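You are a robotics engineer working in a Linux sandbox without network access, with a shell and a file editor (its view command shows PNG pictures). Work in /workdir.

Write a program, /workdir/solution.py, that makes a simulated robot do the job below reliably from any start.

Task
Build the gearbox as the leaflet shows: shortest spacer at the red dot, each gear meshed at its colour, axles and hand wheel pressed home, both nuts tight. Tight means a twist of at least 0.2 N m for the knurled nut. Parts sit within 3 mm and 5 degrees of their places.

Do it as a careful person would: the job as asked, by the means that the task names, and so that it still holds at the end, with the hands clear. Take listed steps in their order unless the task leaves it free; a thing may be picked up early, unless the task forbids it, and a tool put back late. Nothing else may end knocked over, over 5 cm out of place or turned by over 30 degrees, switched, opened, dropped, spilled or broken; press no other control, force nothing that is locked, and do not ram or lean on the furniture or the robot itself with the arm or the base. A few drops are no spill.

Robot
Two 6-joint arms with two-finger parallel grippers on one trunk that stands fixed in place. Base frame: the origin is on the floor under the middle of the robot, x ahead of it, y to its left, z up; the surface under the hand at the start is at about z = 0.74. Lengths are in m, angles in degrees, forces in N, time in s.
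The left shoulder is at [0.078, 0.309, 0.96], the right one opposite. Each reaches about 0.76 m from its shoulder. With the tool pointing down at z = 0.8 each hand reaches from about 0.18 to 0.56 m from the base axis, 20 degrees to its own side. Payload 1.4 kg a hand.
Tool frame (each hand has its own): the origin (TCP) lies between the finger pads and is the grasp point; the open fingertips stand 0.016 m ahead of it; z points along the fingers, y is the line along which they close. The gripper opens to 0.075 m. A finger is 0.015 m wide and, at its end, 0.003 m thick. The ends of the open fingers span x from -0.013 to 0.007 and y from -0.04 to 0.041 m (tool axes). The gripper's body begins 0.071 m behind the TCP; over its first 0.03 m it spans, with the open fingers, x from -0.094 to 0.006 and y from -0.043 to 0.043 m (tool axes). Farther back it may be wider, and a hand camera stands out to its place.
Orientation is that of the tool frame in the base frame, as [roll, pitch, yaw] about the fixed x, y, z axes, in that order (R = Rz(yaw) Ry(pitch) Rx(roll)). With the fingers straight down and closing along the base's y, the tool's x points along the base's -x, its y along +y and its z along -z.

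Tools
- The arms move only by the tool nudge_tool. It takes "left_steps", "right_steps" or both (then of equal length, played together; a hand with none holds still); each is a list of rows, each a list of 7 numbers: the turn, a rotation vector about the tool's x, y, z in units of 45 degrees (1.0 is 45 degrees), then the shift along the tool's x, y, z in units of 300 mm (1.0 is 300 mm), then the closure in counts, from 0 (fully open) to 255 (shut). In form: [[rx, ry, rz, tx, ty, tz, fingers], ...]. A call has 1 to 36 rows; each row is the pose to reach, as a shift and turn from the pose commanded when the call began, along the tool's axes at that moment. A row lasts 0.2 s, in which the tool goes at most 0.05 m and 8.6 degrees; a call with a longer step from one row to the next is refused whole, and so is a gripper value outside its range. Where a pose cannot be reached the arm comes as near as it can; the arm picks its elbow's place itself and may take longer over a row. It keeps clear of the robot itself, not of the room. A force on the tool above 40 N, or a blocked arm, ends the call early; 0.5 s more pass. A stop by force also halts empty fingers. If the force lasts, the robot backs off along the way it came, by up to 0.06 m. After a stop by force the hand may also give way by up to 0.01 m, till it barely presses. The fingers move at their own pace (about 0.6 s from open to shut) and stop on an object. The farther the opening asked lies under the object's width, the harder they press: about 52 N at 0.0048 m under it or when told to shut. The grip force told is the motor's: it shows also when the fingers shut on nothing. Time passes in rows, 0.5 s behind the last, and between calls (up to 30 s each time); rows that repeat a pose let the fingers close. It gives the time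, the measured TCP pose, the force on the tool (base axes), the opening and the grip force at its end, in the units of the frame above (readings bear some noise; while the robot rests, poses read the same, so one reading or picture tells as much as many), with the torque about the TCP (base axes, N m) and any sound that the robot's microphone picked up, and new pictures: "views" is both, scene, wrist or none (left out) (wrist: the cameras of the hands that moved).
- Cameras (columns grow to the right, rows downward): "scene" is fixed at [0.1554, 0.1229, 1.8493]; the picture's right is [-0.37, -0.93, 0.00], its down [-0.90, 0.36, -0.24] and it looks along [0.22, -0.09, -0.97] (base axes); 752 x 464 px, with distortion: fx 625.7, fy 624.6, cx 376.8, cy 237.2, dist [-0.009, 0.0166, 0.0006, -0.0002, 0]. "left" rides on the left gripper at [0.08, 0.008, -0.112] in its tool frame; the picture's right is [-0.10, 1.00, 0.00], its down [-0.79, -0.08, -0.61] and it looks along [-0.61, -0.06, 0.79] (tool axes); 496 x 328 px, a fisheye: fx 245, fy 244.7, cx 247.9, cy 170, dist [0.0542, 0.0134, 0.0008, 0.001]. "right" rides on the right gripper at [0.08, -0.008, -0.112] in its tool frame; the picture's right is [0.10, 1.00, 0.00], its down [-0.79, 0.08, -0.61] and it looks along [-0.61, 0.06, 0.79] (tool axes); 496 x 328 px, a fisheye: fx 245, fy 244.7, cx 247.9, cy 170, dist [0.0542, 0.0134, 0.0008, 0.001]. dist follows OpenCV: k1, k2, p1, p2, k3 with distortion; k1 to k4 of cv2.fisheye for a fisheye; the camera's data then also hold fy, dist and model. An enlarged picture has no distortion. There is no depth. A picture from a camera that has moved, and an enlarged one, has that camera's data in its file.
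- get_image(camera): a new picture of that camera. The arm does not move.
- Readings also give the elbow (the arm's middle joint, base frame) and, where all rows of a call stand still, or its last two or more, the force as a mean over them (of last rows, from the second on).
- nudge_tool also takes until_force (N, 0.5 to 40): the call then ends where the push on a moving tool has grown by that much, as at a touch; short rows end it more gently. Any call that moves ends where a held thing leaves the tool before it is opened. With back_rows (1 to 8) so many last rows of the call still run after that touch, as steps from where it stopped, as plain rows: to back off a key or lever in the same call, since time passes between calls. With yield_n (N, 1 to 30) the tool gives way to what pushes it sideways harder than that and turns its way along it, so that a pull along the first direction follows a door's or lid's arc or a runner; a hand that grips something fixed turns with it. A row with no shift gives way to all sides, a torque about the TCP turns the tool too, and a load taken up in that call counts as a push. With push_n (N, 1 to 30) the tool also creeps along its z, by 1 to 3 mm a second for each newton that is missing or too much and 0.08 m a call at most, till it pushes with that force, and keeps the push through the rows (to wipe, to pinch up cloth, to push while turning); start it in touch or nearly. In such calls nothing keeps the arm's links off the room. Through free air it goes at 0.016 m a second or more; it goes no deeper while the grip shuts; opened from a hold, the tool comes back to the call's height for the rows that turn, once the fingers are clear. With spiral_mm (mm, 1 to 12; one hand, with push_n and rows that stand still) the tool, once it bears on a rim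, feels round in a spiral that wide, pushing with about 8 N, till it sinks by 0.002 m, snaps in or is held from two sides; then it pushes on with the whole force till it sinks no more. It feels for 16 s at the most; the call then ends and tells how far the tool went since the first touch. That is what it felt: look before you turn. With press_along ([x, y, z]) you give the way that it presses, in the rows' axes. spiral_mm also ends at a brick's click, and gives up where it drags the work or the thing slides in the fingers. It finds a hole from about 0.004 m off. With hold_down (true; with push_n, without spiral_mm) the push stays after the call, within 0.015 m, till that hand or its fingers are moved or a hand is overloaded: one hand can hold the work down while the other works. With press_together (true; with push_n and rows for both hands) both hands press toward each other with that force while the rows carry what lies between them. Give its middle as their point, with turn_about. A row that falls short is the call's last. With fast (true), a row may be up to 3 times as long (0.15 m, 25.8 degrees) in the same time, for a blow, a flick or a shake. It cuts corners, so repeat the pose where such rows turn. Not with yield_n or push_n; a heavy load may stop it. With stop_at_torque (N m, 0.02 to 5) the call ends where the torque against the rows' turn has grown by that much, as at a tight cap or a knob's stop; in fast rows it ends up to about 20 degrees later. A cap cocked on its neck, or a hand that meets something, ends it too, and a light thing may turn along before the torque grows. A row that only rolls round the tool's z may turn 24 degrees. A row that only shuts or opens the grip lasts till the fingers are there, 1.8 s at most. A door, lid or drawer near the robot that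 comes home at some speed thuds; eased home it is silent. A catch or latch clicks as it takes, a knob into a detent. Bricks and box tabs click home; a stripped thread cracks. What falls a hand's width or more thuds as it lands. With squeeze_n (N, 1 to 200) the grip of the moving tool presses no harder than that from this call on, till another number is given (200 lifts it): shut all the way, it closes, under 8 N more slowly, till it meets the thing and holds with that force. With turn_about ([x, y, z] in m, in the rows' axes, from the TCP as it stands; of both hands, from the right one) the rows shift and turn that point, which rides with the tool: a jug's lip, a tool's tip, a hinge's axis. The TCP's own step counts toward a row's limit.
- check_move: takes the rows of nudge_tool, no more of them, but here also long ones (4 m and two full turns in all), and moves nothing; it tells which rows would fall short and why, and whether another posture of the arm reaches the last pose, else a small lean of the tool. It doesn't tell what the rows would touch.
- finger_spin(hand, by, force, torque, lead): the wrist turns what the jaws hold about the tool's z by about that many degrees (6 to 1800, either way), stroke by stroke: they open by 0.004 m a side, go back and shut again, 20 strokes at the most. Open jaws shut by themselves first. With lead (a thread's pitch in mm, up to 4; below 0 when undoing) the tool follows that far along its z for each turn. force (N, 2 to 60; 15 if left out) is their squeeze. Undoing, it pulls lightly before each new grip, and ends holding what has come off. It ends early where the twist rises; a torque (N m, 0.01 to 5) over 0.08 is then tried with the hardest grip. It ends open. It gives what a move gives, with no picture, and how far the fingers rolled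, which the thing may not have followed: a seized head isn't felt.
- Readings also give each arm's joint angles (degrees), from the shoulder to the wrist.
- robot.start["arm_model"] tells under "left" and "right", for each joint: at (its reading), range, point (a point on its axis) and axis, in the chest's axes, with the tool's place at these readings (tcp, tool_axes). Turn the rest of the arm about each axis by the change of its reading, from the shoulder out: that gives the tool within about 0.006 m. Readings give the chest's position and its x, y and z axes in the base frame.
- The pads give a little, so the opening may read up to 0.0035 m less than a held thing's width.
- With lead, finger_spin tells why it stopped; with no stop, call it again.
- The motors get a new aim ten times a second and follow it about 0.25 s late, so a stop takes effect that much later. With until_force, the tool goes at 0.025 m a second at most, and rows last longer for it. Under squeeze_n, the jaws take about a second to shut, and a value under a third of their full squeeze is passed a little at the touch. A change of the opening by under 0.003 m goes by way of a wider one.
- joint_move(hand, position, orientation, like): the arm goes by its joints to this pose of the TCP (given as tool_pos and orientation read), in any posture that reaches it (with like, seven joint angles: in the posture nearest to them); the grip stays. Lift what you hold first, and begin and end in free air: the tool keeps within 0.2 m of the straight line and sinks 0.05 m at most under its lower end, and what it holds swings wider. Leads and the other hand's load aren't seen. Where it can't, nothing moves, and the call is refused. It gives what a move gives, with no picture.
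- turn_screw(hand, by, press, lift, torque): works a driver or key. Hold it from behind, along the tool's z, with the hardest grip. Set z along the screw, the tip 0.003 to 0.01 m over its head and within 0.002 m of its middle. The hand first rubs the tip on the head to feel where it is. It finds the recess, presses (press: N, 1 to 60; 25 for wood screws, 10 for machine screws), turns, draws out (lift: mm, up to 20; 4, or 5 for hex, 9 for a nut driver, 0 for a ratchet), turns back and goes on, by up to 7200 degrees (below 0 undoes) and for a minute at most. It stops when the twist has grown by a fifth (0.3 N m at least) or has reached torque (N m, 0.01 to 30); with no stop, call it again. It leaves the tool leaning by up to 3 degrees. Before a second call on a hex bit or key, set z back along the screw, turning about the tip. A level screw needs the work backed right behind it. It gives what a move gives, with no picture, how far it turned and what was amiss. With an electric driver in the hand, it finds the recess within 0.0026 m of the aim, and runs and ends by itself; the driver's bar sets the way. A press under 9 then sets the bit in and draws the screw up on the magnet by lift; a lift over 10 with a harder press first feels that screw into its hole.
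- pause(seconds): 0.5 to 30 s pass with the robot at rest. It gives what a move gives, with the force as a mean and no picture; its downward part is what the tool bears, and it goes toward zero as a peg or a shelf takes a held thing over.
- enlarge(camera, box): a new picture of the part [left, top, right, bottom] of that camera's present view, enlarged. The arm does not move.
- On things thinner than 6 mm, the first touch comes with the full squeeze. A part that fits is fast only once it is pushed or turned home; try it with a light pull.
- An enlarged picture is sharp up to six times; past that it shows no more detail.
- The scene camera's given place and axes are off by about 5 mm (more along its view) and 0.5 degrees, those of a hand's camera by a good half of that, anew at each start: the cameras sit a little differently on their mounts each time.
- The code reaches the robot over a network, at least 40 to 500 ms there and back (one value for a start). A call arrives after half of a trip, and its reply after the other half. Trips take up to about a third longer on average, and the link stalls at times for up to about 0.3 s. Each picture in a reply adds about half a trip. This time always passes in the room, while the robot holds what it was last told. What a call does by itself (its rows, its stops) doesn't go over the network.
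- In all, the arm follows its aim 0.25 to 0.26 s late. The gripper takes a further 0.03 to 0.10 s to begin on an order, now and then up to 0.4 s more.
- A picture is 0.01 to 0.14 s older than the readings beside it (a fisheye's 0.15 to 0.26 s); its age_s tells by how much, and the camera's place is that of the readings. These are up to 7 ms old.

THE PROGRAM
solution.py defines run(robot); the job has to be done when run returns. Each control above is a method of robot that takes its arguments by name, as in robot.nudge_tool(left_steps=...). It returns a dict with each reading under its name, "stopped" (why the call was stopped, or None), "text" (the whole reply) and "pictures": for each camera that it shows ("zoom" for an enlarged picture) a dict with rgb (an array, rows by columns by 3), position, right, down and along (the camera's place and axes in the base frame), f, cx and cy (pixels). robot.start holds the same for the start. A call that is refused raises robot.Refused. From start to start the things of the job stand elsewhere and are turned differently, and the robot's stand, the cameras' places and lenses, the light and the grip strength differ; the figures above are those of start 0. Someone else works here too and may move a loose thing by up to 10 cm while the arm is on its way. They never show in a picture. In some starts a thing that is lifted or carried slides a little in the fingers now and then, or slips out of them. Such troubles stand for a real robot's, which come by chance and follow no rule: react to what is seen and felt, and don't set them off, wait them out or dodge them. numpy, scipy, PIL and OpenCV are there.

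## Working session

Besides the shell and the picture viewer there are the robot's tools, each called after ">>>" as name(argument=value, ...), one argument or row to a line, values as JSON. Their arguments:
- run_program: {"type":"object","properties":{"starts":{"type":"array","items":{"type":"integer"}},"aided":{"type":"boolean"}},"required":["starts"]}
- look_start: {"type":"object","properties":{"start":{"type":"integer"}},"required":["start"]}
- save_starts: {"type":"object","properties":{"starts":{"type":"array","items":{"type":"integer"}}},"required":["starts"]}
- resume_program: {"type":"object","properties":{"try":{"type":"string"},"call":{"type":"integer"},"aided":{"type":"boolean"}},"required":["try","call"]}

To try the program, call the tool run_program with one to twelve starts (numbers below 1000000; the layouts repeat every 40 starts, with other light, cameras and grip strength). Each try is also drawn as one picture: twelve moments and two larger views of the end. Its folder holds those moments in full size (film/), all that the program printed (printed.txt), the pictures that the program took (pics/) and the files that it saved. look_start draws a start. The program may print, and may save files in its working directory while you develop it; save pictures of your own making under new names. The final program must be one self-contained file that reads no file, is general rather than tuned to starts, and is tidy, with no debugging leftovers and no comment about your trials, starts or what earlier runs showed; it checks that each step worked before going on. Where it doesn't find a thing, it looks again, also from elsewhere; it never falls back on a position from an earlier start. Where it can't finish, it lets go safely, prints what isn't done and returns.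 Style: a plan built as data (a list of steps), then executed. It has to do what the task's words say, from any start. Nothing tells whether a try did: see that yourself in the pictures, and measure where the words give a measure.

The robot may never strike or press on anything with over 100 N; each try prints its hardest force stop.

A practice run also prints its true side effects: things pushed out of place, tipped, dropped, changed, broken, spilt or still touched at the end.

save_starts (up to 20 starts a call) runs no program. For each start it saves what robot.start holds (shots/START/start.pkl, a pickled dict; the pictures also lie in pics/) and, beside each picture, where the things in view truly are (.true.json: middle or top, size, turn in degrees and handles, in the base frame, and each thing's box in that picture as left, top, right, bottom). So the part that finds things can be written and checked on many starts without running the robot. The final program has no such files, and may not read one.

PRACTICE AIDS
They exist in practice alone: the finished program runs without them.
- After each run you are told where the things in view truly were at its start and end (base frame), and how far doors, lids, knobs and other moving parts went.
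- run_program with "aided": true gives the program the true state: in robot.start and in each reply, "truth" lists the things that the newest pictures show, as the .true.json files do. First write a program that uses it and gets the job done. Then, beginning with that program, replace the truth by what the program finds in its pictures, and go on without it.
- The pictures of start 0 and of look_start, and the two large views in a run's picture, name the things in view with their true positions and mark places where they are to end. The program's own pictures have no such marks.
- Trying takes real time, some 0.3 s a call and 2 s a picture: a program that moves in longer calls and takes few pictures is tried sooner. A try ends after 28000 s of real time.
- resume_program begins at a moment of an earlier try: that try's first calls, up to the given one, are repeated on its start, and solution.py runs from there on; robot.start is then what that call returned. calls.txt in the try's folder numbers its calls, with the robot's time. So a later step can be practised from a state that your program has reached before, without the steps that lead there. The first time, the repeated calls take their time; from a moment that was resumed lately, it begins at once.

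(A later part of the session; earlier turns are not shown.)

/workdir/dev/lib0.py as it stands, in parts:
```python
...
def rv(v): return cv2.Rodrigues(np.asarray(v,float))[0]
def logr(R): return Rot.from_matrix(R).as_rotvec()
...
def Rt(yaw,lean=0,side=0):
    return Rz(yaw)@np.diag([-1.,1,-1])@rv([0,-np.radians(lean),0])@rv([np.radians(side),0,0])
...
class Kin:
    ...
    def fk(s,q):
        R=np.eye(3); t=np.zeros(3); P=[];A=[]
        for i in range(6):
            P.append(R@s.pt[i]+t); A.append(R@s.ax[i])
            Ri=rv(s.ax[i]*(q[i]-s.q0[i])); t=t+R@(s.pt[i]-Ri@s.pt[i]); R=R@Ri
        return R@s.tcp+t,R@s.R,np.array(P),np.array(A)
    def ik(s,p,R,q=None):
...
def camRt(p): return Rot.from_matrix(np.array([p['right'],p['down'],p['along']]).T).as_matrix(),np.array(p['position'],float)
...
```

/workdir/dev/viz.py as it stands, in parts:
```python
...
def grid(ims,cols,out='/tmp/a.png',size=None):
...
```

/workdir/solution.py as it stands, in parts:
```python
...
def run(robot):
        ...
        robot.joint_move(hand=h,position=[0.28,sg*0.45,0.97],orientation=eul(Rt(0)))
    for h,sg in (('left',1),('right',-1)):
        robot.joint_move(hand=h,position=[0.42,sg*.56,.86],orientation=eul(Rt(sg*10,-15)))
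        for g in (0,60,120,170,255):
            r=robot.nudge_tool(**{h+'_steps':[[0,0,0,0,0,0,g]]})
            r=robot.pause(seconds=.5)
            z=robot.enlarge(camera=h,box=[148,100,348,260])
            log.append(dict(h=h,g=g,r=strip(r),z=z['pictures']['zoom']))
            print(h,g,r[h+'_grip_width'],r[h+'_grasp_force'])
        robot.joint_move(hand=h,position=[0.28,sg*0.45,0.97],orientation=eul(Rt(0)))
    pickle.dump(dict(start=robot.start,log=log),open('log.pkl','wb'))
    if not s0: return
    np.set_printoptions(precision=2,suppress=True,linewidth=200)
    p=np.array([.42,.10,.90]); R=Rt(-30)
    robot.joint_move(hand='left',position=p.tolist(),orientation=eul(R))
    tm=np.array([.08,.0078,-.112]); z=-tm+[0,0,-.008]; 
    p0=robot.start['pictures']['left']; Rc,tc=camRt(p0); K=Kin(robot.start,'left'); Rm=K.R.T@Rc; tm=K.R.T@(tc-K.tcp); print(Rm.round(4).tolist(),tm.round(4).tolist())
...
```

>>> run_program(
  starts=[0,18,12],
)

```text
start 0: the program crashed; ended at 2 s after 3 calls; force stops 0; side effects: none; picture: runs/006_start0/film.png
truly, at the start (base frame, m): gearbox base middle [0.424, 0.061, 0.792], turned 174.0 degrees; shortest spacer middle [0.383, 0.295, 0.75], turned 178.0 degrees; red gearbox gear middle [0.346, -0.237, 0.755], turned -90.0 degrees; short spacer middle [0.314, 0.5, 0.752], turned 44.0 degrees; blue gearbox gear middle [0.377, -0.406, 0.751], turned 102.0 degrees; long spacer middle [0.41, 0.215, 0.762], turned -141.0 degrees; green gearbox gear middle [0.346, -0.157, 0.755], turned -90.0 degrees; longest spacer middle [0.454, 0.383, 0.768], turned 7.0 degrees; orange gearbox gear middle [0.421, -0.232, 0.761], turned -90.0 degrees; gearbox pillar middle [0.62, -0.204, 0.771], turned 31.0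 degrees; gearbox pillar middle [0.565, -0.028, 0.771], turned -160.0 degrees; gearbox bridge middle [0.329, 0.322, 0.759], turned -92.0 degrees; steel axle middle [0.487, 0.396, 0.788], turned -92.0 degrees; steel axle middle [0.485, 0.342, 0.788], turned -92.0 degrees; steel axle middle [0.483, 0.287, 0.788], turned -92.0 degrees; steel axle middle [0.481, 0.232, 0.788], turned -92.0 degrees
truly, at the end (base frame, m): gearbox base middle [0.424, 0.061, 0.792], turned 174.0 degrees; shortest spacer middle [0.383, 0.295, 0.75], turned 178.0 degrees; red gearbox gear middle [0.346, -0.237, 0.755], turned -90.0 degrees; short spacer middle [0.314, 0.5, 0.752], turned 44.0 degrees; blue gearbox gear middle [0.377, -0.406, 0.751], turned 102.0 degrees; long spacer middle [0.41, 0.215, 0.762], turned -141.0 degrees; green gearbox gear middle [0.346, -0.157, 0.755], turned -90.0 degrees; longest spacer middle [0.454, 0.383, 0.768], turned 7.0 degrees; orange gearbox gear middle [0.421, -0.232, 0.761], turned -90.0 degrees; gearbox pillar middle [0.62, -0.204, 0.771], turned 31.0 degrees; gearbox pillar middle [0.565, -0.028, 0.771], turned -160.0 degrees; gearbox bridge middle [0.329, 0.322, 0.759], turned -92.0 degrees; steel axle middle [0.487, 0.396, 0.788], turned -92.0 degrees; steel axle middle [0.485, 0.342, 0.788], turned -92.0 degrees; steel axle middle [0.483, 0.287, 0.788], turned -92.0 degrees; steel axle middle [0.481, 0.232, 0.788], turned -92.0 degrees
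Traceback (most recent call last):
  File "solution.py", line 9, in run
    robot.joint_move(hand=h,position=[0.42,sg*.56,.86],orientation=eul(Rt(sg*10,-15)))
    ~~~~~~~~~~~~~~~~^^^^^^^^^^^^^^^^^^^^^^^^^^^^^^^^^^^^^^^^^^^^^^^^^^^^^^^^^^^^^^^^^^
Refused: it found no way there; nothing moved

start 18: the program crashed; ended at 3 s after 3 calls; force stops 0; side effects: none; picture: runs/006_start18/film.png
truly, at the start (base frame, m): gearbox base middle [0.41, 0.046, 0.792], turned -81.0 degrees; shortest spacer middle [0.408, 0.3, 0.75], turned 124.0 degrees; red gearbox gear middle [0.339, -0.231, 0.755], turned 85.0 degrees; short spacer middle [0.496, 0.512, 0.752], turned -45.0 degrees; blue gearbox gear middle [0.421, -0.317, 0.755], turned -90.0 degrees; long spacer middle [0.409, 0.24, 0.762], turned 137.0 degrees; green gearbox gear middle [0.346, -0.157, 0.755], turned -90.0 degrees; longest spacer middle [0.419, 0.351, 0.768], turned -50.0 degrees; orange gearbox gear middle [0.421, -0.232, 0.761], turned -90.0 degrees; gearbox pillar middle [0.504, -0.296, 0.775], turned -177.0 degrees; gearbox pillar middle [0.503, 0.07, 0.771], turned -156.0 degrees; gearbox bridge middle [0.348, 0.321, 0.759], turned -88.0 degrees; steel axle middle [0.499, 0.407, 0.788], turned -88.0 degrees; steel axle middle [0.501, 0.352, 0.788], turned -88.0 degrees; steel axle middle [0.504, 0.297, 0.788], turned -88.0 degrees; steel axle middle [0.506, 0.242, 0.788], turned -88.0 degrees
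truly, at the end (base frame, m): gearbox base middle [0.41, 0.046, 0.792], turned -81.0 degrees; shortest spacer middle [0.408, 0.3, 0.75], turned 124.0 degrees; red gearbox gear middle [0.339, -0.231, 0.755], turned 85.0 degrees; short spacer middle [0.496, 0.512, 0.752], turned -45.0 degrees; blue gearbox gear middle [0.421, -0.317, 0.755], turned -90.0 degrees; long spacer middle [0.409, 0.24, 0.762], turned 137.0 degrees; green gearbox gear middle [0.346, -0.157, 0.755], turned -90.0 degrees; longest spacer middle [0.419, 0.351, 0.768], turned -50.0 degrees; orange gearbox gear middle [0.421, -0.232, 0.761], turned -90.0 degrees; gearbox pillar middle [0.504, -0.296, 0.775], turned -177.0 degrees; gearbox pillar middle [0.503, 0.07, 0.771], turned -156.0 degrees; gearbox bridge middle [0.348, 0.321, 0.759], turned -88.0 degrees; steel axle middle [0.499, 0.407, 0.788], turned -88.0 degrees; steel axle middle [0.501, 0.352, 0.788], turned -88.0 degrees; steel axle middle [0.504, 0.297, 0.788], turned -88.0 degrees; steel axle middle [0.506, 0.242, 0.788], turned -88.0 degrees
Traceback (most recent call last):
  File "solution.py", line 9, in run
    robot.joint_move(hand=h,position=[0.42,sg*.56,.86],orientation=eul(Rt(sg*10,-15)))
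    ~~~~~~~~~~~~~~~~^^^^^^^^^^^^^^^^^^^^^^^^^^^^^^^^^^^^^^^^^^^^^^^^^^^^^^^^^^^^^^^^^^
Refused: it found no way there; nothing moved

start 12: the program crashed; ended at 2 s after 3 calls; force stops 0; side effects: none; picture: runs/006_start12/film.png
truly, at the start (base frame, m): gearbox base middle [0.379, -0.03, 0.792], turned 40.0 degrees; shortest spacer middle [0.406, 0.252, 0.75], turned -93.0 degrees; red gearbox gear middle [0.346, -0.287, 0.755], turned -90.0 degrees; short spacer middle [0.437, 0.382, 0.756], turned -32.0 degrees; blue gearbox gear middle [0.525, -0.488, 0.751], turned 127.0 degrees; long spacer middle [0.403, 0.198, 0.762], turned -93.0 degrees; green gearbox gear middle [0.266, -0.22, 0.751], turned 162.0 degrees; longest spacer middle [0.421, 0.31, 0.768], turned 21.0 degrees; orange gearbox gear middle [0.452, -0.335, 0.761], turned -90.0 degrees; gearbox pillar middle [0.36, -0.369, 0.775], turned 171.0 degrees; gearbox pillar middle [0.49, -0.265, 0.775], turned -76.0 degrees; gearbox bridge middle [0.323, 0.287, 0.759], turned -93.0 degrees; steel axle middle [0.482, 0.359, 0.788], turned -93.0 degrees; steel axle middle [0.479, 0.304, 0.788], turned -93.0 degrees; steel axle middle [0.476, 0.249, 0.788], turned -93.0 degrees; steel axle middle [0.473, 0.194, 0.788], turned -93.0 degrees
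truly, at the end (base frame, m): gearbox base middle [0.379, -0.03, 0.792], turned 40.0 degrees; shortest spacer middle [0.406, 0.252, 0.75], turned -93.0 degrees; red gearbox gear middle [0.346, -0.287, 0.755], turned -90.0 degrees; short spacer middle [0.437, 0.382, 0.756], turned -32.0 degrees; blue gearbox gear middle [0.525, -0.488, 0.751], turned 127.0 degrees; long spacer middle [0.403, 0.198, 0.762], turned -93.0 degrees; green gearbox gear middle [0.266, -0.22, 0.751], turned 162.0 degrees; longest spacer middle [0.421, 0.31, 0.768], turned 21.0 degrees; orange gearbox gear middle [0.452, -0.335, 0.761], turned -90.0 degrees; gearbox pillar middle [0.36, -0.369, 0.775], turned 171.0 degrees; gearbox pillar middle [0.49, -0.265, 0.775], turned -76.0 degrees; gearbox bridge middle [0.323, 0.287, 0.759], turned -93.0 degrees; steel axle middle [0.482, 0.359, 0.788], turned -93.0 degrees; steel axle middle [0.479, 0.304, 0.788], turned -93.0 degrees; steel axle middle [0.476, 0.249, 0.788], turned -93.0 degrees; steel axle middle [0.473, 0.194, 0.788], turned -93.0 degrees
Traceback (most recent call last):
  File "solution.py", line 9, in run
    robot.joint_move(hand=h,position=[0.42,sg*.56,.86],orientation=eul(Rt(sg*10,-15)))
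    ~~~~~~~~~~~~~~~~^^^^^^^^^^^^^^^^^^^^^^^^^^^^^^^^^^^^^^^^^^^^^^^^^^^^^^^^^^^^^^^^^^
Refused: it found no way there; nothing moved
```

```bash
cd /workdir; cat runs/006_start0/printed.txt | head -36; cd dev;  python3 - <<'E'
from lib0 import *; from viz import *
D=pickle.load(open('../runs/006_start0/log.pkl','rb'))
grid([(255*(D['log'][k]['z']['rgb']/255.)**.6).astype(np.uint8) for k in (0,2,3,5,7,9)],3,size=560)
E
```

```text
Traceback (most recent call last):
  File "solution.py", line 9, in run
    robot.joint_move(hand=h,position=[0.42,sg*.56,.86],orientation=eul(Rt(sg*10,-15)))
    ~~~~~~~~~~~~~~~~^^^^^^^^^^^^^^^^^^^^^^^^^^^^^^^^^^^^^^^^^^^^^^^^^^^^^^^^^^^^^^^^^^
Refused: it found no way there; nothing movedTraceback (most recent call last):
  File "<stdin>", line 2, in <module>
FileNotFoundError: [Errno 2] No such file or directory: '../runs/006_start0/log.pkl'
```

View /tmp/a.png

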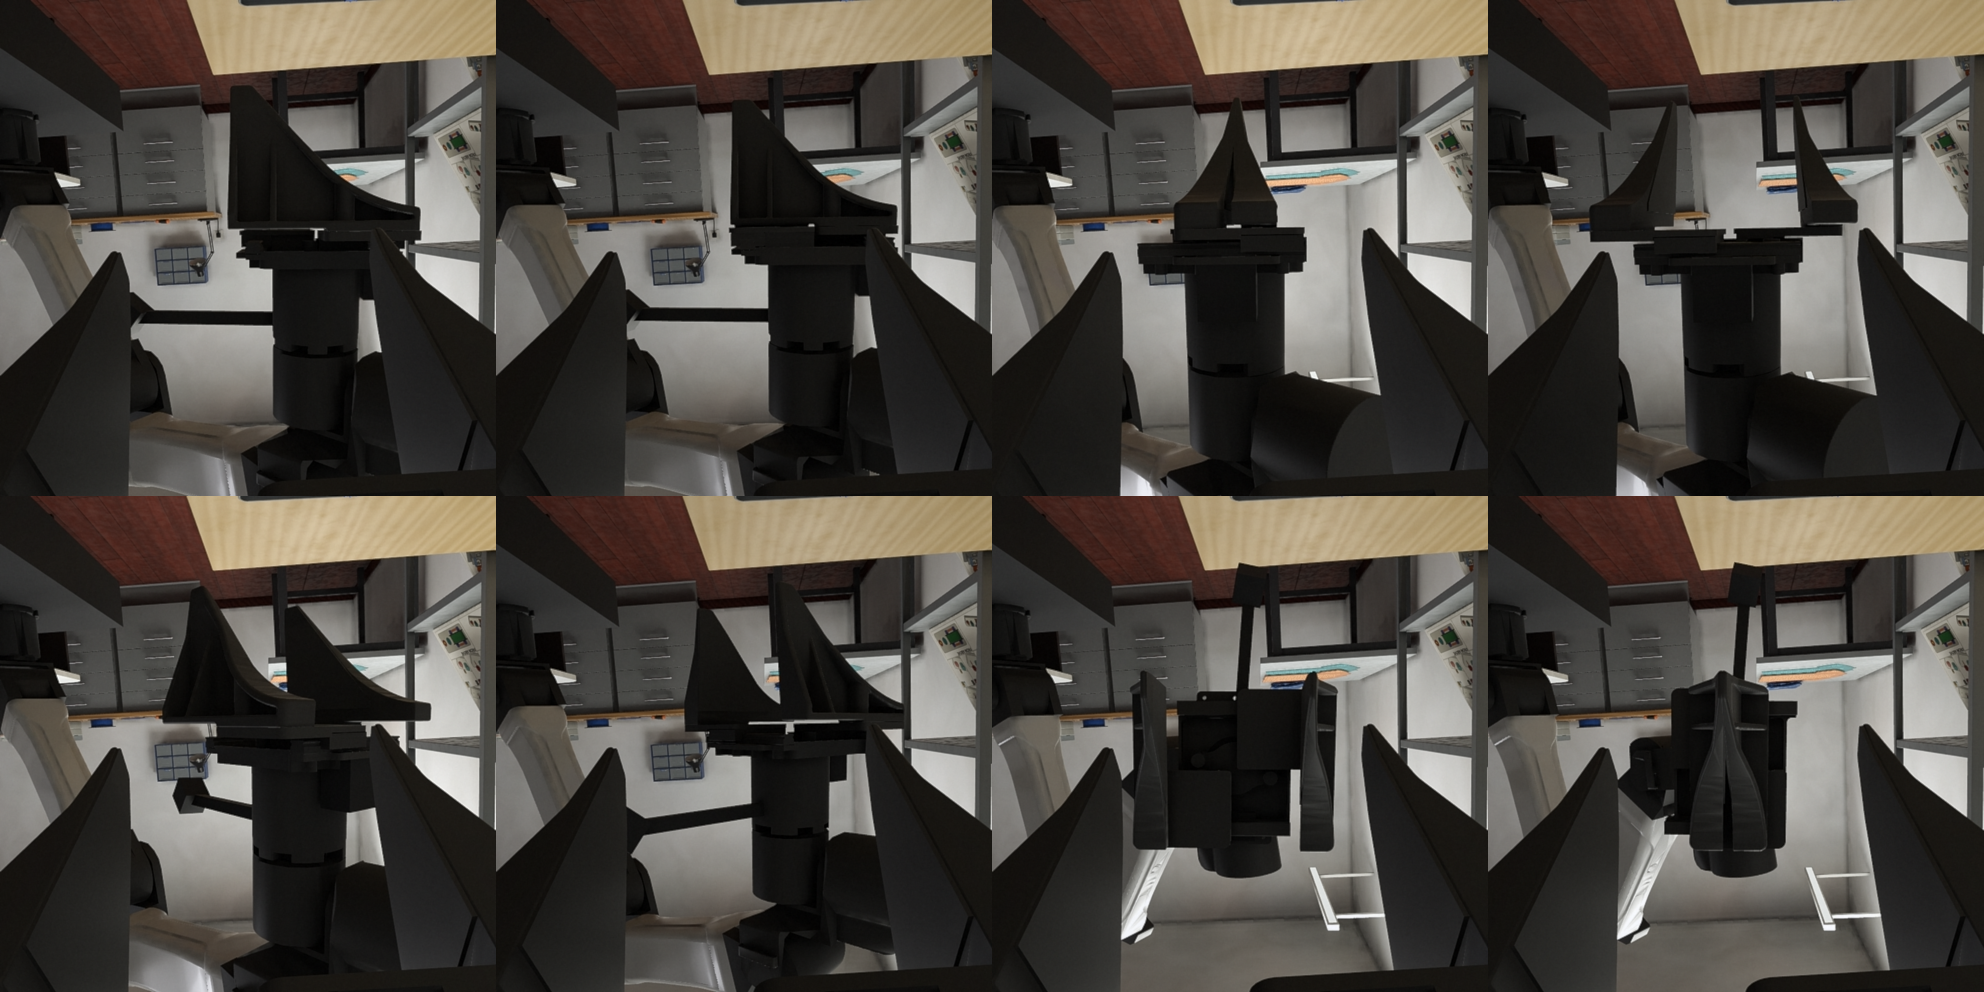

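```bash
cd /workdir; sed -i 's/position=\[0.42,sg\*.56,.86\],orientation=eul(Rt(sg\*10,-15))/position=[0.40,sg*.52,.85],orientation=eul(Rt(0,0))/' solution.py; cd dev; python3 - <<'E'
from lib0 import *
d=pickle.load(open('../shots/0/start.pkl','rb')); K=Kin(d,'left')
for p,R in (([.42,.56,.86],Rt(10,-15)),([.40,.52,.85],Rt(0,0))):
    q,e=K.ik(np.array(p),R); print(np.degrees(q).round(),e)
for h in ('left','right'):
  A=[];M=[]
  for s in range(20):
    d=pickle.load(open(f'../shots/{s}/start.pkl','rb')); d['chest position']=[0,0,.96]; K=Kin(d,h)
    p,R,P,Ax=K.fk(np.radians([0,0,90,90,90,0])); A.append(np.vstack([p,R,P,Ax]))
    Rc,tc=camRt(d['pictures'][h]); M.append(np.r_[K.R.T@(tc-K.tcp),logr(K.R.T@Rc)])
  print(np.mean(A,0).round(5).tolist(),np.std(A,0).max()); print(np.mean(M,0).round(5),np.std(M,0).round(5))
E
```

```text
[-32.  70.  25.  86.  96. -21.] 0.10563028702536398
[-30.  43.  76.  61.  90. -30.] 2.7852977192620026e-07
[[0.28101, 0.3, 1.04369], [-1.0, -1e-05, -1e-05], [-1e-05, 1.0, 0.0], [1e-05, 0.0, -1.0], [0.06, 0.3, 0.9191], [0.07999, 0.29996, 0.96], [0.08, 0.29997, 1.224], [0.32499, 0.29996, 1.28401], [0.3645, 0.29999, 1.21], [0.325, 0.3, 1.17471], [0.0, 0.0, -1.0], [1e-05, 1.0, 0.0], [1e-05, 1.0, 0.0], [1e-05, 1.0, -0.0], [1.0, -1e-05, 1e-05], [0.0, 0.0, 1.0]] 7.809548518014624e-05
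[ 0.08009  0.0078  -0.11176 -0.49613 -0.54744  1.60189] [0.00023 0.00019 0.00013 0.001   0.00103 0.00124]
[[0.281, -0.3, 1.04369], [-1.0, 1e-05, -1e-05], [1e-05, 1.0, -1e-05], [1e-05, -1e-05, -1.0], [0.06, -0.3, 0.9191], [0.08002, -0.29998, 0.96], [0.08, -0.29998, 1.22399], [0.325, -0.29998, 1.28399], [0.36451, -0.30001, 1.20999], [0.325, -0.30002, 1.17468], [0.0, 0.0, 1.0], [1e-05, 1.0, 0.0], [1e-05, 1.0, -0.0], [1e-05, 1.0, -0.0], [-1.0, 1e-05, 1e-05], [-1e-05, -1e-05, -1.0]] 6.804884756921328e-05
[ 0.08014 -0.00783 -0.11203 -0.53316 -0.48376  1.41564] [0.00027 0.00028 0.00014 0.00091 0.00104 0.00127]
```

>>> run_program(
  starts=[0,18,12],
)

```text
start 0: the program ran to its end; ended at 68 s after 107 calls; force stops 0; side effects: none; picture: runs/007_start0/film.png
truly, at the start (base frame, m): gearbox base middle [0.424, 0.061, 0.792], turned 174.0 degrees; shortest spacer middle [0.383, 0.295, 0.75], turned 178.0 degrees; red gearbox gear middle [0.346, -0.237, 0.755], turned -90.0 degrees; short spacer middle [0.314, 0.5, 0.752], turned 44.0 degrees; blue gearbox gear middle [0.377, -0.406, 0.751], turned 102.0 degrees; long spacer middle [0.41, 0.215, 0.762], turned -141.0 degrees; green gearbox gear middle [0.346, -0.157, 0.755], turned -90.0 degrees; longest spacer middle [0.454, 0.383, 0.768], turned 7.0 degrees; orange gearbox gear middle [0.421, -0.232, 0.761], turned -90.0 degrees; gearbox pillar middle [0.62, -0.204, 0.771], turned 31.0 degrees; gearbox pillar middle [0.565, -0.028, 0.771], turned -160.0 degrees; gearbox bridge middle [0.329, 0.322, 0.759], turned -92.0 degrees; steel axle middle [0.487, 0.396, 0.788], turned -92.0 degrees; steel axle middle [0.485, 0.342, 0.788], turned -92.0 degrees; steel axle middle [0.483,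 0.287, 0.788], turned -92.0 degrees; steel axle middle [0.481, 0.232, 0.788], turned -92.0 degrees
truly, at the end (base frame, m): gearbox base middle [0.424, 0.061, 0.792], turned 174.0 degrees; shortest spacer middle [0.383, 0.295, 0.75], turned 178.0 degrees; red gearbox gear middle [0.346, -0.237, 0.755], turned -90.0 degrees; short spacer middle [0.314, 0.5, 0.752], turned 44.0 degrees; blue gearbox gear middle [0.377, -0.406, 0.751], turned 102.0 degrees; long spacer middle [0.41, 0.215, 0.762], turned -141.0 degrees; green gearbox gear middle [0.346, -0.157, 0.755], turned -90.0 degrees; longest spacer middle [0.454, 0.383, 0.768], turned 7.0 degrees; orange gearbox gear middle [0.421, -0.232, 0.761], turned -90.0 degrees; gearbox pillar middle [0.62, -0.204, 0.771], turned 31.0 degrees; gearbox pillar middle [0.565, -0.028, 0.771], turned -160.0 degrees; gearbox bridge middle [0.329, 0.322, 0.759], turned -92.0 degrees; steel axle middle [0.487, 0.396, 0.788], turned -92.0 degrees; steel axle middle [0.485, 0.342, 0.788], turned -92.0 degrees; steel axle middle [0.483, 0.287, 0.788], turned -92.0 degrees; steel axle middle [0.481, 0.232, 0.788], turned -92.0 degrees
0.59] [0.11 0.05 0.12] [-3.93  0.19 -0.3 ]
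(0.5, 0, 0) err [ 1.08 -0.44  0.78] [0.11 0.18 0.11] [-3.98  0.1  -0.8 ]
(0.5, 0, 0) err [ 1.61 -0.23  0.68] [0.1  0.25 0.1 ] [-4.03 -0.79 -0.3 ]
(0.5, 0, 0) err [1.2  0.09 1.57] [0.08 0.25 0.02] [-2.53 -0.39  0.7 ]
(0.5, 0, 0) err [1.51 0.12 0.48] [0.09 0.18 0.01] [-4.82  0.24 -0.3 ]
(-0.5, 0, 0) err [ 0.61 -0.7  -0.17] [ 0.11 -0.06  0.13] [3.6  0.23 0.9 ]
(-0.5, 0, 0) err [ 1.09 -0.7  -0.19] [ 0.1  -0.08  0.14] [ 1.69 -0.28  0.5 ]
(-0.5, 0, 0) err [ 0.65 -0.94 -0.93] [ 0.09 -0.26  0.16] [ 3.66 -0.26  0.1 ]
(-0.5, 0, 0) err [-0.66 -1.33 -1.46] [ 0.09 -0.42  0.15] [3.63 0.1  1.2 ]
(-0.5, 0, 0) err [-0.11 -0.97 -1.36] [ 0.09 -0.42  0.12] [-0.4   0.11  0.2 ]
(-0.5, 0, 0) err [ 0.3  -0.77 -0.37] [ 0.09 -0.28  0.11] [ 3.23 -0.6   1.3 ]
(0, 0.5, 0) err [ 0.29 -1.27 -0.38] [ 0.09 -0.29  0.11] [ 3.57 -0.21  0.1 ]
(0, 0.5, 0) err [ 0.22 -0.83 -0.38] [ 0.08 -0.29 -0.03] [ 2.2   0.81 -0.1 ]
(0, 0.5, 0) err [ 0.23 -1.32 -0.38] [ 0.08 -0.29 -0.03] [ 1.37  0.37 -0.3 ]
(0, 0.5, 0) err [ 0.2  -1.1  -0.08] [ 0.08 -0.29 -0.12] [1.93 0.74 0.5 ]
(0, -0.5, 0) err [ 0.19 -0.59 -0.08] [ 0.08 -0.29 -0.14] [ 2.01 -0.12  0.4 ]
(0, -0.5, 0) err [ 0.2  -0.07 -0.08] [ 0.07 -0.29 -0.14] [ 1.14 -0.43  0.2 ]
(0, -0.5, 0) err [-0.02 -0.27  0.  ] [ 0.07 -0.3  -0.05] [ 4.09  0.29 -0.1 ]
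(0, -0.5, 0) err [-0.35 -0.05 -0.76] [ 0.08 -0.42  0.02] [-1.6  -0.58 -0.3 ]
(0, -0.5, 0) err [-0.17 -0.15 -0.48] [ 0.08 -0.37  0.08] [-0.36 -0.02 -1.3 ]
(0, 0, 2) err [ 0.14 -0.73 -0.91] [ 0.08 -0.1   0.1 ] [ 3.48 -0.16 -0.3 ]
(0, 0, 2) err [ 0.26 -0.11 -0.7 ] [ 0.17 -0.08  0.07] [4.86 0.42 0.5 ]
(0, 0, 2) err [ 1.07 -0.16 -0.86] [0.14 0.02 0.05] [ 0.26  0.66 -1.3 ]
(0.5, 0.5, 0) err [ 0.59 -0.66 -0.84] [0.14 0.03 0.05] [-0.06  0.5  -0.4 ]
(0, 0, 2) err [ 0.4   0.14 -1.39] [ 0.14 -0.01 -0.07] [ 0.21 -0.24 -0.7 ]
(-0.5, -0.5, 0) err [ 0.86  0.59 -1.12] [ 0.14  0.04 -0.06] [5.04 0.32 0.6 ]
(0, 0, 2) err [ 0.08 -0.26 -0.85] [ 0.13 -0.05  0.08] [-0.82  0.59 -0.4 ]
(0, 0, 10) err [ 0.8   0.07 -1.11] [ 0.14 -0.1  -0.01] [ 0.41  0.11 -1.6 ]
(0, 0, 10) err [ 0.52 -0.03 -1.22] [ 0.12 -0.03  0.01] [-1.7   0.06 -1.  ]
(0, 0, -10) err [ 0.41 -0.09  2.16] [0.13 0.1  0.02] [-1.17 -0.02  0.8 ]
(0, 0, -10) err [-0.66  0.11  1.95] [ 0.12 -0.05  0.05] [-3.27 -0.07  0.6 ]
(0, 0, 0) err [-0.67  0.12  1.95] [ 0.12 -0.05  0.05] [-1.56  0.09  1.4 ]
(0, 0, 0) err [-0.68  0.12  1.94] [ 0.12 -0.06  0.05] [-0.48  0.97 -0.7 ]
0 err [-0.77  0.12  1.58] [ 0.12 -0.11  0.05] [-1.76 -0.25  0.5 ]

start 18: the program ran to its end; ended at 30 s after 36 calls; force stops 0; side effects: none; picture: runs/007_start18/film.png
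truly, at the start (base frame, m): gearbox base middle [0.41, 0.046, 0.792], turned -81.0 degrees; shortest spacer middle [0.408, 0.3, 0.75], turned 124.0 degrees; red gearbox gear middle [0.339, -0.231, 0.755], turned 85.0 degrees; short spacer middle [0.496, 0.512, 0.752], turned -45.0 degrees; blue gearbox gear middle [0.421, -0.317, 0.755], turned -90.0 degrees; long spacer middle [0.409, 0.24, 0.762], turned 137.0 degrees; green gearbox gear middle [0.346, -0.157, 0.755], turned -90.0 degrees; longest spacer middle [0.419, 0.351, 0.768], turned -50.0 degrees; orange gearbox gear middle [0.421, -0.232, 0.761], turned -90.0 degrees; gearbox pillar middle [0.504, -0.296, 0.775], turned -177.0 degrees; gearbox pillar middle [0.503, 0.07, 0.771], turned -156.0 degrees; gearbox bridge middle [0.348, 0.321, 0.759], turned -88.0 degrees; steel axle middle [0.499, 0.407, 0.788], turned -88.0 degrees; steel axle middle [0.501, 0.352, 0.788], turned -88.0 degrees; steel axle middle [0.504, 0.297, 0.788], turned -88.0 degrees; steel axle middle [0.506, 0.242, 0.788], turned -88.0 degrees
truly, at the end (base frame, m): gearbox base middle [0.41, 0.046, 0.792], turned -81.0 degrees; shortest spacer middle [0.408, 0.3, 0.75], turned 124.0 degrees; red gearbox gear middle [0.339, -0.231, 0.755], turned 85.0 degrees; short spacer middle [0.496, 0.512, 0.752], turned -45.0 degrees; blue gearbox gear middle [0.421, -0.317, 0.755], turned -90.0 degrees; long spacer middle [0.409, 0.24, 0.762], turned 137.0 degrees; green gearbox gear middle [0.346, -0.157, 0.755], turned -90.0 degrees; longest spacer middle [0.419, 0.351, 0.768], turned -50.0 degrees; orange gearbox gear middle [0.421, -0.232, 0.761], turned -90.0 degrees; gearbox pillar middle [0.504, -0.296, 0.775], turned -177.0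 degrees; gearbox pillar middle [0.503, 0.07, 0.771], turned -156.0 degrees; gearbox bridge middle [0.348, 0.321, 0.759], turned -88.0 degrees; steel axle middle [0.499, 0.407, 0.788], turned -88.0 degrees; steel axle middle [0.501, 0.352, 0.788], turned -88.0 degrees; steel axle middle [0.504, 0.297, 0.788], turned -88.0 degrees; steel axle middle [0.506, 0.242, 0.788], turned -88.0 degrees
left 0 0.075 0.0
left 60 0.057 0.0
left 120 0.04 0.0
left 170 0.025 0.1
left 255 0.0 45.9
right 0 0.075 0.1
right 60 0.057 0.0
right 120 0.04 0.0
right 170 0.025 0.0
right 255 0.0 45.6

start 12: the program ran to its end; ended at 29 s after 36 calls; force stops 0; side effects: none; picture: runs/007_start12/film.png
truly, at the start (base frame, m): gearbox base middle [0.379, -0.03, 0.792], turned 40.0 degrees; shortest spacer middle [0.406, 0.252, 0.75], turned -93.0 degrees; red gearbox gear middle [0.346, -0.287, 0.755], turned -90.0 degrees; short spacer middle [0.437, 0.382, 0.756], turned -32.0 degrees; blue gearbox gear middle [0.525, -0.488, 0.751], turned 127.0 degrees; long spacer middle [0.403, 0.198, 0.762], turned -93.0 degrees; green gearbox gear middle [0.266, -0.22, 0.751], turned 162.0 degrees; longest spacer middle [0.421, 0.31, 0.768], turned 21.0 degrees; orange gearbox gear middle [0.452, -0.335, 0.761], turned -90.0 degrees; gearbox pillar middle [0.36, -0.369, 0.775], turned 171.0 degrees; gearbox pillar middle [0.49, -0.265, 0.775], turned -76.0 degrees; gearbox bridge middle [0.323, 0.287, 0.759], turned -93.0 degrees; steel axle middle [0.482, 0.359, 0.788], turned -93.0 degrees; steel axle middle [0.479, 0.304, 0.788], turned -93.0 degrees; steel axle middle [0.476, 0.249, 0.788], turned -93.0 degrees; steel axle middle [0.473, 0.194, 0.788], turned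 -93.0 degrees
truly, at the end (base frame, m): gearbox base middle [0.379, -0.03, 0.792], turned 40.0 degrees; shortest spacer middle [0.406, 0.252, 0.75], turned -93.0 degrees; red gearbox gear middle [0.346, -0.287, 0.755], turned -90.0 degrees; short spacer middle [0.437, 0.382, 0.756], turned -32.0 degrees; blue gearbox gear middle [0.525, -0.488, 0.751], turned 127.0 degrees; long spacer middle [0.403, 0.198, 0.762], turned -93.0 degrees; green gearbox gear middle [0.266, -0.22, 0.751], turned 162.0 degrees; longest spacer middle [0.421, 0.31, 0.768], turned 21.0 degrees; orange gearbox gear middle [0.452, -0.335, 0.761], turned -90.0 degrees; gearbox pillar middle [0.36, -0.369, 0.775], turned 171.0 degrees; gearbox pillar middle [0.49, -0.265, 0.775], turned -76.0 degrees; gearbox bridge middle [0.323, 0.287, 0.759], turned -93.0 degrees; steel axle middle [0.482, 0.359, 0.788], turned -93.0 degrees; steel axle middle [0.479, 0.304, 0.788], turned -93.0 degrees; steel axle middle [0.476, 0.249, 0.788], turned -93.0 degrees; steel axle middle [0.473, 0.194, 0.788], turned -93.0 degrees
left 0 0.075 0.1
left 60 0.0571 0.1
left 120 0.04 0.1
left 170 0.0249 0.1
left 255 0.0 44.9
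right 0 0.075 0.2
right 60 0.0571 0.0
right 120 0.04 0.1
right 170 0.0249 0.0
right 255 0.0 45.1
```

```bash
cd /workdir; cat runs/007_start0/printed.txt | head -32; cd dev;  python3 - <<'E'
from lib0 import *; from viz import *
D=pickle.load(open('../runs/007_start0/log.pkl','rb'))
grid([(255*(D['log'][k]['z']['rgb']/255.)**.6).astype(np.uint8) for k in (0,2,3,5,7,9)],3,size=500)
E
```

```text
left 0 0.075 0.0
left 60 0.0569 0.1
left 120 0.04 0.0
left 170 0.025 0.0
left 255 0.0 41.0
right 0 0.075 0.1
right 60 0.0569 0.2
right 120 0.04 0.1
right 170 0.025 0.0
right 255 0.0 40.3
[[-0.0972, -0.7874, -0.6087], [0.9953, -0.0769, -0.0595], [0.0001, -0.6116, 0.7912]] [0.0802, 0.0076, -0.1116]
0 err [ 0.19 -0.67  0.59] [0.11 0.05 0.12] [-3.33  0.42 -1.4 ]
(0.5, 0, 0) err [-0.31 -0.67  0.59] [0.11 0.05 0.12] [-3.93  0.19 -0.3 ]
(0.5, 0, 0) err [ 1.08 -0.44  0.78] [0.11 0.18 0.11] [-3.98  0.1  -0.8 ]
(0.5, 0, 0) err [ 1.61 -0.23  0.68] [0.1  0.25 0.1 ] [-4.03 -0.79 -0.3 ]
(0.5, 0, 0) err [1.2  0.09 1.57] [0.08 0.25 0.02] [-2.53 -0.39  0.7 ]
(0.5, 0, 0) err [1.51 0.12 0.48] [0.09 0.18 0.01] [-4.82  0.24 -0.3 ]
(-0.5, 0, 0) err [ 0.61 -0.7  -0.17] [ 0.11 -0.06  0.13] [3.6  0.23 0.9 ]
(-0.5, 0, 0) err [ 1.09 -0.7  -0.19] [ 0.1  -0.08  0.14] [ 1.69 -0.28  0.5 ]
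(-0.5, 0, 0) err [ 0.65 -0.94 -0.93] [ 0.09 -0.26  0.16] [ 3.66 -0.26  0.1 ]
(-0.5, 0, 0) err [-0.66 -1.33 -1.46] [ 0.09 -0.42  0.15] [3.63 0.1  1.2 ]
(-0.5, 0, 0) err [-0.11 -0.97 -1.36] [ 0.09 -0.42  0.12] [-0.4   0.11  0.2 ]
(-0.5, 0, 0) err [ 0.3  -0.77 -0.37] [ 0.09 -0.28  0.11] [ 3.23 -0.6   1.3 ]
(0, 0.5, 0) err [ 0.29 -1.27 -0.38] [ 0.09 -0.29  0.11] [ 3.57 -0.21  0.1 ]
(0, 0.5, 0) err [ 0.22 -0.83 -0.38] [ 0.08 -0.29 -0.03] [ 2.2   0.81 -0.1 ]
(0, 0.5, 0) err [ 0.23 -1.32 -0.38] [ 0.08 -0.29 -0.03] [ 1.37  0.37 -0.3 ]
(0, 0.5, 0) err [ 0.2  -1.1  -0.08] [ 0.08 -0.29 -0.12] [1.93 0.74 0.5 ]
(0, -0.5, 0) err [ 0.19 -0.59 -0.08] [ 0.08 -0.29 -0.14] [ 2.01 -0.12  0.4 ]
(0, -0.5, 0) err [ 0.2  -0.07 -0.08] [ 0.07 -0.29 -0.14] [ 1.14 -0.43  0.2 ]
(0, -0.5, 0) err [-0.02 -0.27  0.  ] [ 0.07 -0.3  -0.05] [ 4.09  0.29 -0.1 ]
(0, -0.5, 0) err [-0.35 -0.05 -0.76] [ 0.08 -0.42  0.02] [-1.6  -0.58 -0.3 ]
(0, -0.5, 0) err [-0.17 -0.15 -0.48] [ 0.08 -0.37  0.08] [-0.36 -0.02 -1.3 ]
```

View /tmp/a.png

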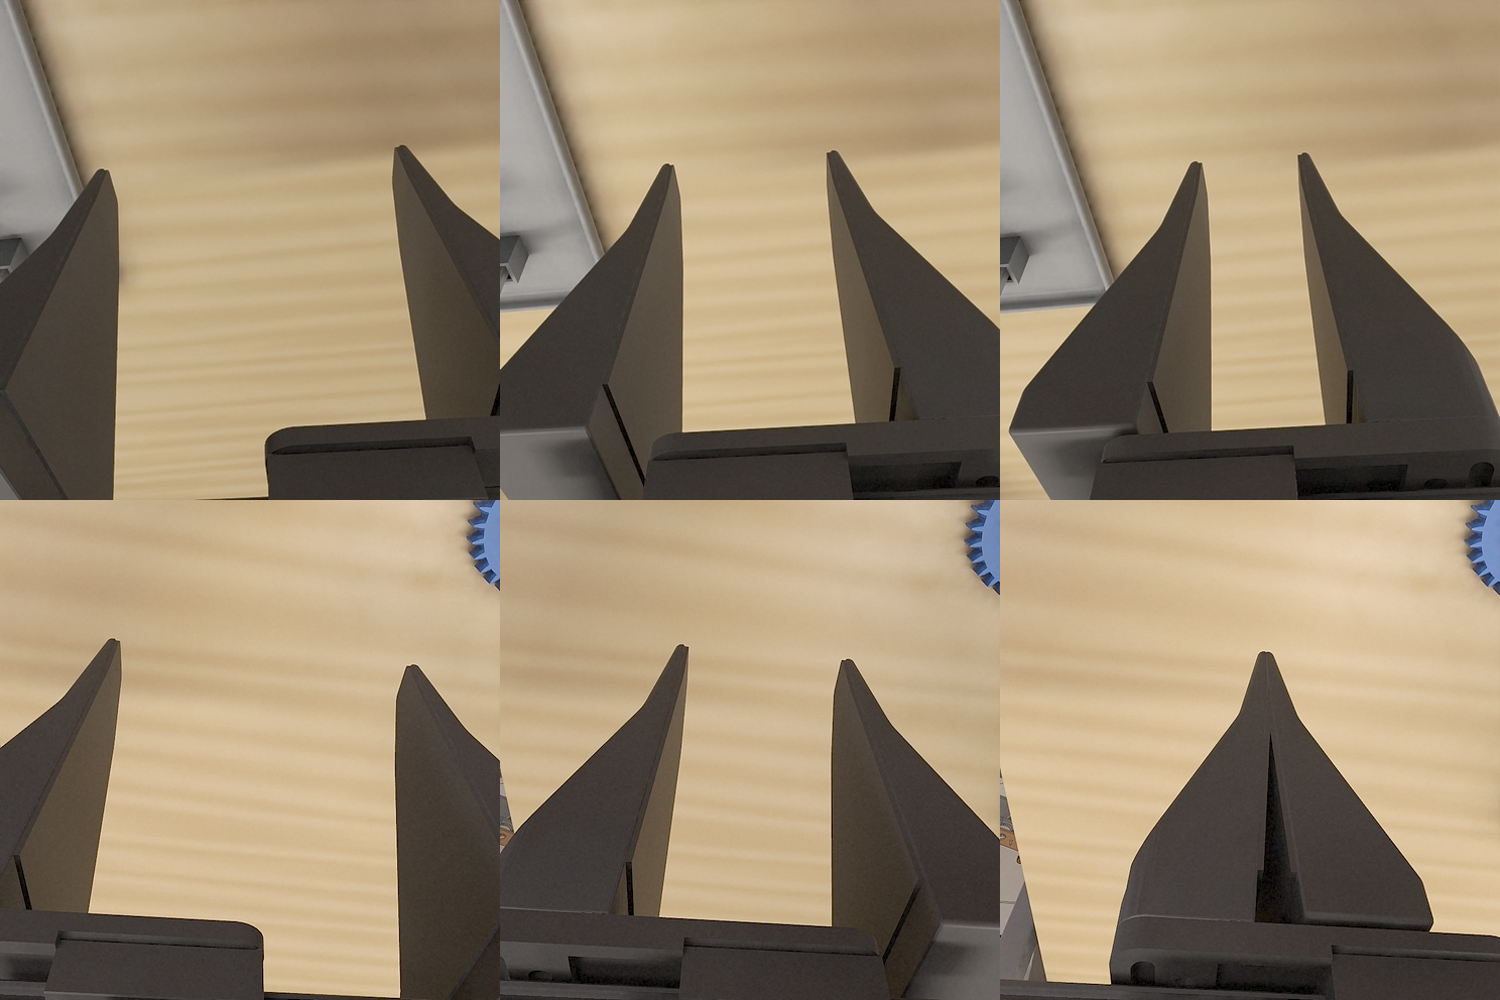

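```bash
cd /workdir/dev; cat > fing0.py <<'E'
from lib0 import *
from scipy.ndimage import map_coordinates, gaussian_filter1d
from scipy.optimize import least_squares
np.set_printoptions(precision=2,suppress=True,linewidth=200)
M={'left':([.0801,.0078,-.1118],[-0.49613,-0.54744,1.60189]),'right':([.0801,-.0078,-.1120],[-0.53316,-0.48376,1.41564])}
HE={(0,'left'):([.23,-.02,.02],[.63,.02,-.31]),(0,'right'):([-.19,.13,.21],[-.45,-3.66,-.32]),(18,'left'):([0,-.18,-.15],[-1.19,.82,-3.61]),(18,'right'):([.39,-.33,-.26],[-3,-1.71,1.34]),(12,'left'):([-.12,-.11,.04],[-2.12,-2.22,4.45]),(12,'right'):([.53,-.09,-.12],[.62,4.31,1.08])}
data=[]
for (s,h),(dr,dt) in HE.items():
    D=[l for l in pickle.load(open(f'../runs/007_start{s}/log.pkl','rb'))['log'] if l['h']==h and l['g']<150]
    pts=[]
    for l in D:
        g=cv2.GaussianBlur(l['z']['rgb'][...,0].astype(np.float32),(0,0),.7); w=l['r'][h+'_grip_width']; p=l['z']
        thr=cv2.threshold(g.astype(np.uint8),0,255,cv2.THRESH_OTSU)[0]
        c=max(cv2.findContours((g<thr).astype(np.uint8),cv2.RETR_LIST,cv2.CHAIN_APPROX_NONE)[0],key=len)
        c=np.vstack([k[:,0] for k in cv2.findContours((g<thr).astype(np.uint8),cv2.RETR_LIST,cv2.CHAIN_APPROX_NONE)[0] if len(k)>300]).astype(float)
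        c=c[(c.min(1)>5)&(c.max(1)<490)][::2]
        gx,gy=[map_coordinates(cv2.Sobel(g,-1,*d,ksize=5),c.T[::-1]) for d in((1,0),(0,1))]; n=np.c_[gx,gy]/np.hypot(gx,gy)[:,None]
        t=np.arange(-3,3.01,.1); S=c[:,None]+t[None,:,None]*n[:,None]; v=map_coordinates(g,[S[...,1],S[...,0]]); dv=v[:,10:]-v[:,:-10]
        e=c+t[5:-5][dv.argmax(1)][:,None]*n
        pts.append(np.c_[(e-[p['cx'],p['cy']])/p['f'],np.ones(len(e)),np.full(len(e),w),n])
    data.append((h,np.radians(dr),np.array(dt),np.vstack(pts)))
# knots (mm): outer edge (z fixed; x,t free), inner edge
ZO=np.array([15,12,6,0,-4,-8,-16,-24,-32,-40.]); ZI=np.array([14,8,2,-4,-10,-16,-22,-28,-34.])
def rays(d,c):
    h,_,_,P=d; R=rv(M[h][1])@rv(c[:3]); C=np.array(M[h][0])*1e3+c[3:]
    return C,P[:,:3]@R.T,P[:,3]*1e3,np.c_[P[:,4:],0*P[:,0]]@R.T
def edge(C,r,w,X,T,Z):
    a=np.arctan2(-r[:,0],r[:,2]); Zf=np.linspace(Z[0],Z[-1],200); Xf=np.interp(-Zf,-Z,X); Tf=np.interp(-Zf,-Z,T)
    A=np.arctan2(C[0]-Xf,Zf-C[2]); rho=np.interp(a,A,np.hypot(Xf-C[0],Zf-C[2]))
    y=C[1]+r[:,1]/np.hypot(r[:,0],r[:,2])*rho
    return np.abs(y)-w/2-np.interp(a,A,Tf),(a>A[0])&(a<A[-1]),np.sign(y),a
no,ni=len(ZO),len(ZI)
x0=np.r_[np.full(no,6.),np.interp(-ZO,[-15,4,40],[2.5,6,22]),np.interp(-ZI,[-14,14,34],[-7,-25,-46]),np.zeros(ni),5.,np.concatenate([np.r_[d[1],d[2]] for d in data])]
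def res(x,sel=None):
    XO,TO,XI,TI,xt,c=np.split(x,np.cumsum([no,no,ni,ni,1])); out=[];S=[]
    for k,d in enumerate(data):
        C,r,w,n=rays(d,c[6*k:6*k+6])
        eo,mo,sg,a=edge(C,r,w,XO,TO,ZO); ei,mi,_,_=edge(C,r,w,XI,TI,ZI)
        et=(a-np.arctan2(C[0]-xt,16-C[2]))*148
        if sel is None: S.append((mo&(n[:,1]*sg>.5)&(abs(eo)<lim),mi&(n[:,1]*sg<-.5)&(abs(ei)<lim),(abs(n[:,1])<.35)&(abs(et)<lim)&(abs(eo+1)<2)))
        else: out+=[eo[sel[k][0]]/.1,ei[sel[k][1]]/.1,et[sel[k][2]]/.05]
    if sel is None: return S
    out=np.concatenate(out); out=np.sign(out)*np.sqrt(2*np.log1p(out**2/2))
    return np.concatenate([out]+[np.r_[(c[6*k:6*k+3]-d[1])/.002,(c[6*k+3:6*k+6]-d[2])/.5] for k,d in enumerate(data)]+[np.diff(XO,2)/.3,np.diff(TI,2)/.1])
x=x0
for lim in (4,2,1,.5):
    sel=res(x); r=least_squares(res,x,args=(sel,),x_scale='jac',max_nfev=25); x=r.x
print(np.median(np.abs(r.fun))*.1,[[m.sum() for m in s] for s in sel][0])
XO,TO,XI,TI,xt,c=np.split(x,np.cumsum([no,no,ni,ni,1]))
print(np.c_[XO,TO,ZO].round(2).tolist());print(np.c_[XI,TI,ZI].round(2).tolist(),xt)
for k,d in enumerate(data): print(np.degrees(c[6*k:6*k+3]-d[1]),c[6*k+3:6*k+6]-d[2])
E
python3 fing0.py
```

```text
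0.022447600509424227 [np.int64(343), np.int64(734), np.int64(17)]
[[4.9, -0.19, 15.0], [5.12, 2.85, 12.0], [5.34, 3.82, 6.0], [5.31, 4.9, 0.0], [5.29, 5.64, -4.0], [5.23, 6.36, -8.0], [5.65, 7.65, -16.0], [5.62, 11.07, -24.0], [5.63, 14.43, -32.0], [5.34, 18.09, -40.0]]
[[-3.02, 0.07, 14.0], [-9.54, 0.0, 8.0], [-14.93, 0.02, 2.0], [-20.3, 0.13, -4.0], [-25.66, 0.52, -10.0], [-31.14, 0.9, -16.0], [-36.53, 1.27, -22.0], [-41.97, 1.63, -28.0], [-47.33, 1.99, -34.0]] [3.01]
[-0.13  0.29 -0.33] [-0.1  -0.86 -2.36]
[-0.15  0.14 -0.23] [-0.05 -0.63 -1.92]
[-0.21  0.17 -0.28] [-0.21 -0.18 -2.42]
[-0.11  0.27 -0.3 ] [-0.23 -0.89 -1.78]
[-0.09  0.01 -0.24] [ 0.11  0.33 -1.07]
[-0.14 -0.07  0.08] [ 0.49 -0.33 -0.32]
```

```bash
cd /workdir/dev; python3 - <<'E'
s=open('fing0.py').read()
s=s.replace("ZO=np.array([15,12,6,0,-4,-8,-16,-24,-32,-40.]); ZI=np.array([14,8,2,-4,-10,-16,-22,-28,-34.])","ZO=np.array([12,0,-11,-14.5,-18,-28,-40.]); ZI=np.array([12,5,-2,-16,-32.])")
s=s.replace("+[np.diff(XO,2)/.3,np.diff(TI,2)/.1])","+[np.diff(XO,2)/.3,sum(np.r_[(c[6*k:6*k+3]-d[1])/.0001,(c[6*k+3:6*k+6]-d[2])/.02] for k,d in enumerate(data))])").replace("max_nfev=25","max_nfev=60").replace("(4,2,1,.5)","(4,2,1,.5,.4)")
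open('fing0.py','w').write(s)
E
python3 fing0.py
```

```text
0.04600577201971636 [np.int64(337), np.int64(679), np.int64(14)]
[[5.71, 3.0, 12.0], [5.63, 5.19, 0.0], [5.57, 7.17, -11.0], [5.77, 7.91, -14.5], [5.73, 9.41, -18.0], [5.71, 13.62, -28.0], [5.65, 18.71, -40.0]]
[[-6.85, -0.02, 12.0], [-13.47, -0.02, 5.0], [-19.77, 0.1, -2.0], [-32.67, 1.03, -16.0], [-47.4, 2.04, -32.0]] [4.3]
[-0.01  0.15 -0.15] [-0.13 -0.43 -0.69]
[-0.02  0.02 -0.  ] [ 0.04 -0.2  -0.32]
[-0.06 -0.   -0.07] [-0.33  0.32 -0.7 ]
[ 0.04  0.15 -0.07] [-0.19 -0.46 -0.17]
[ 0.05 -0.12 -0.07] [0.08 0.72 0.58]
[-0.01 -0.18  0.32] [0.53 0.11 1.3 ]
```

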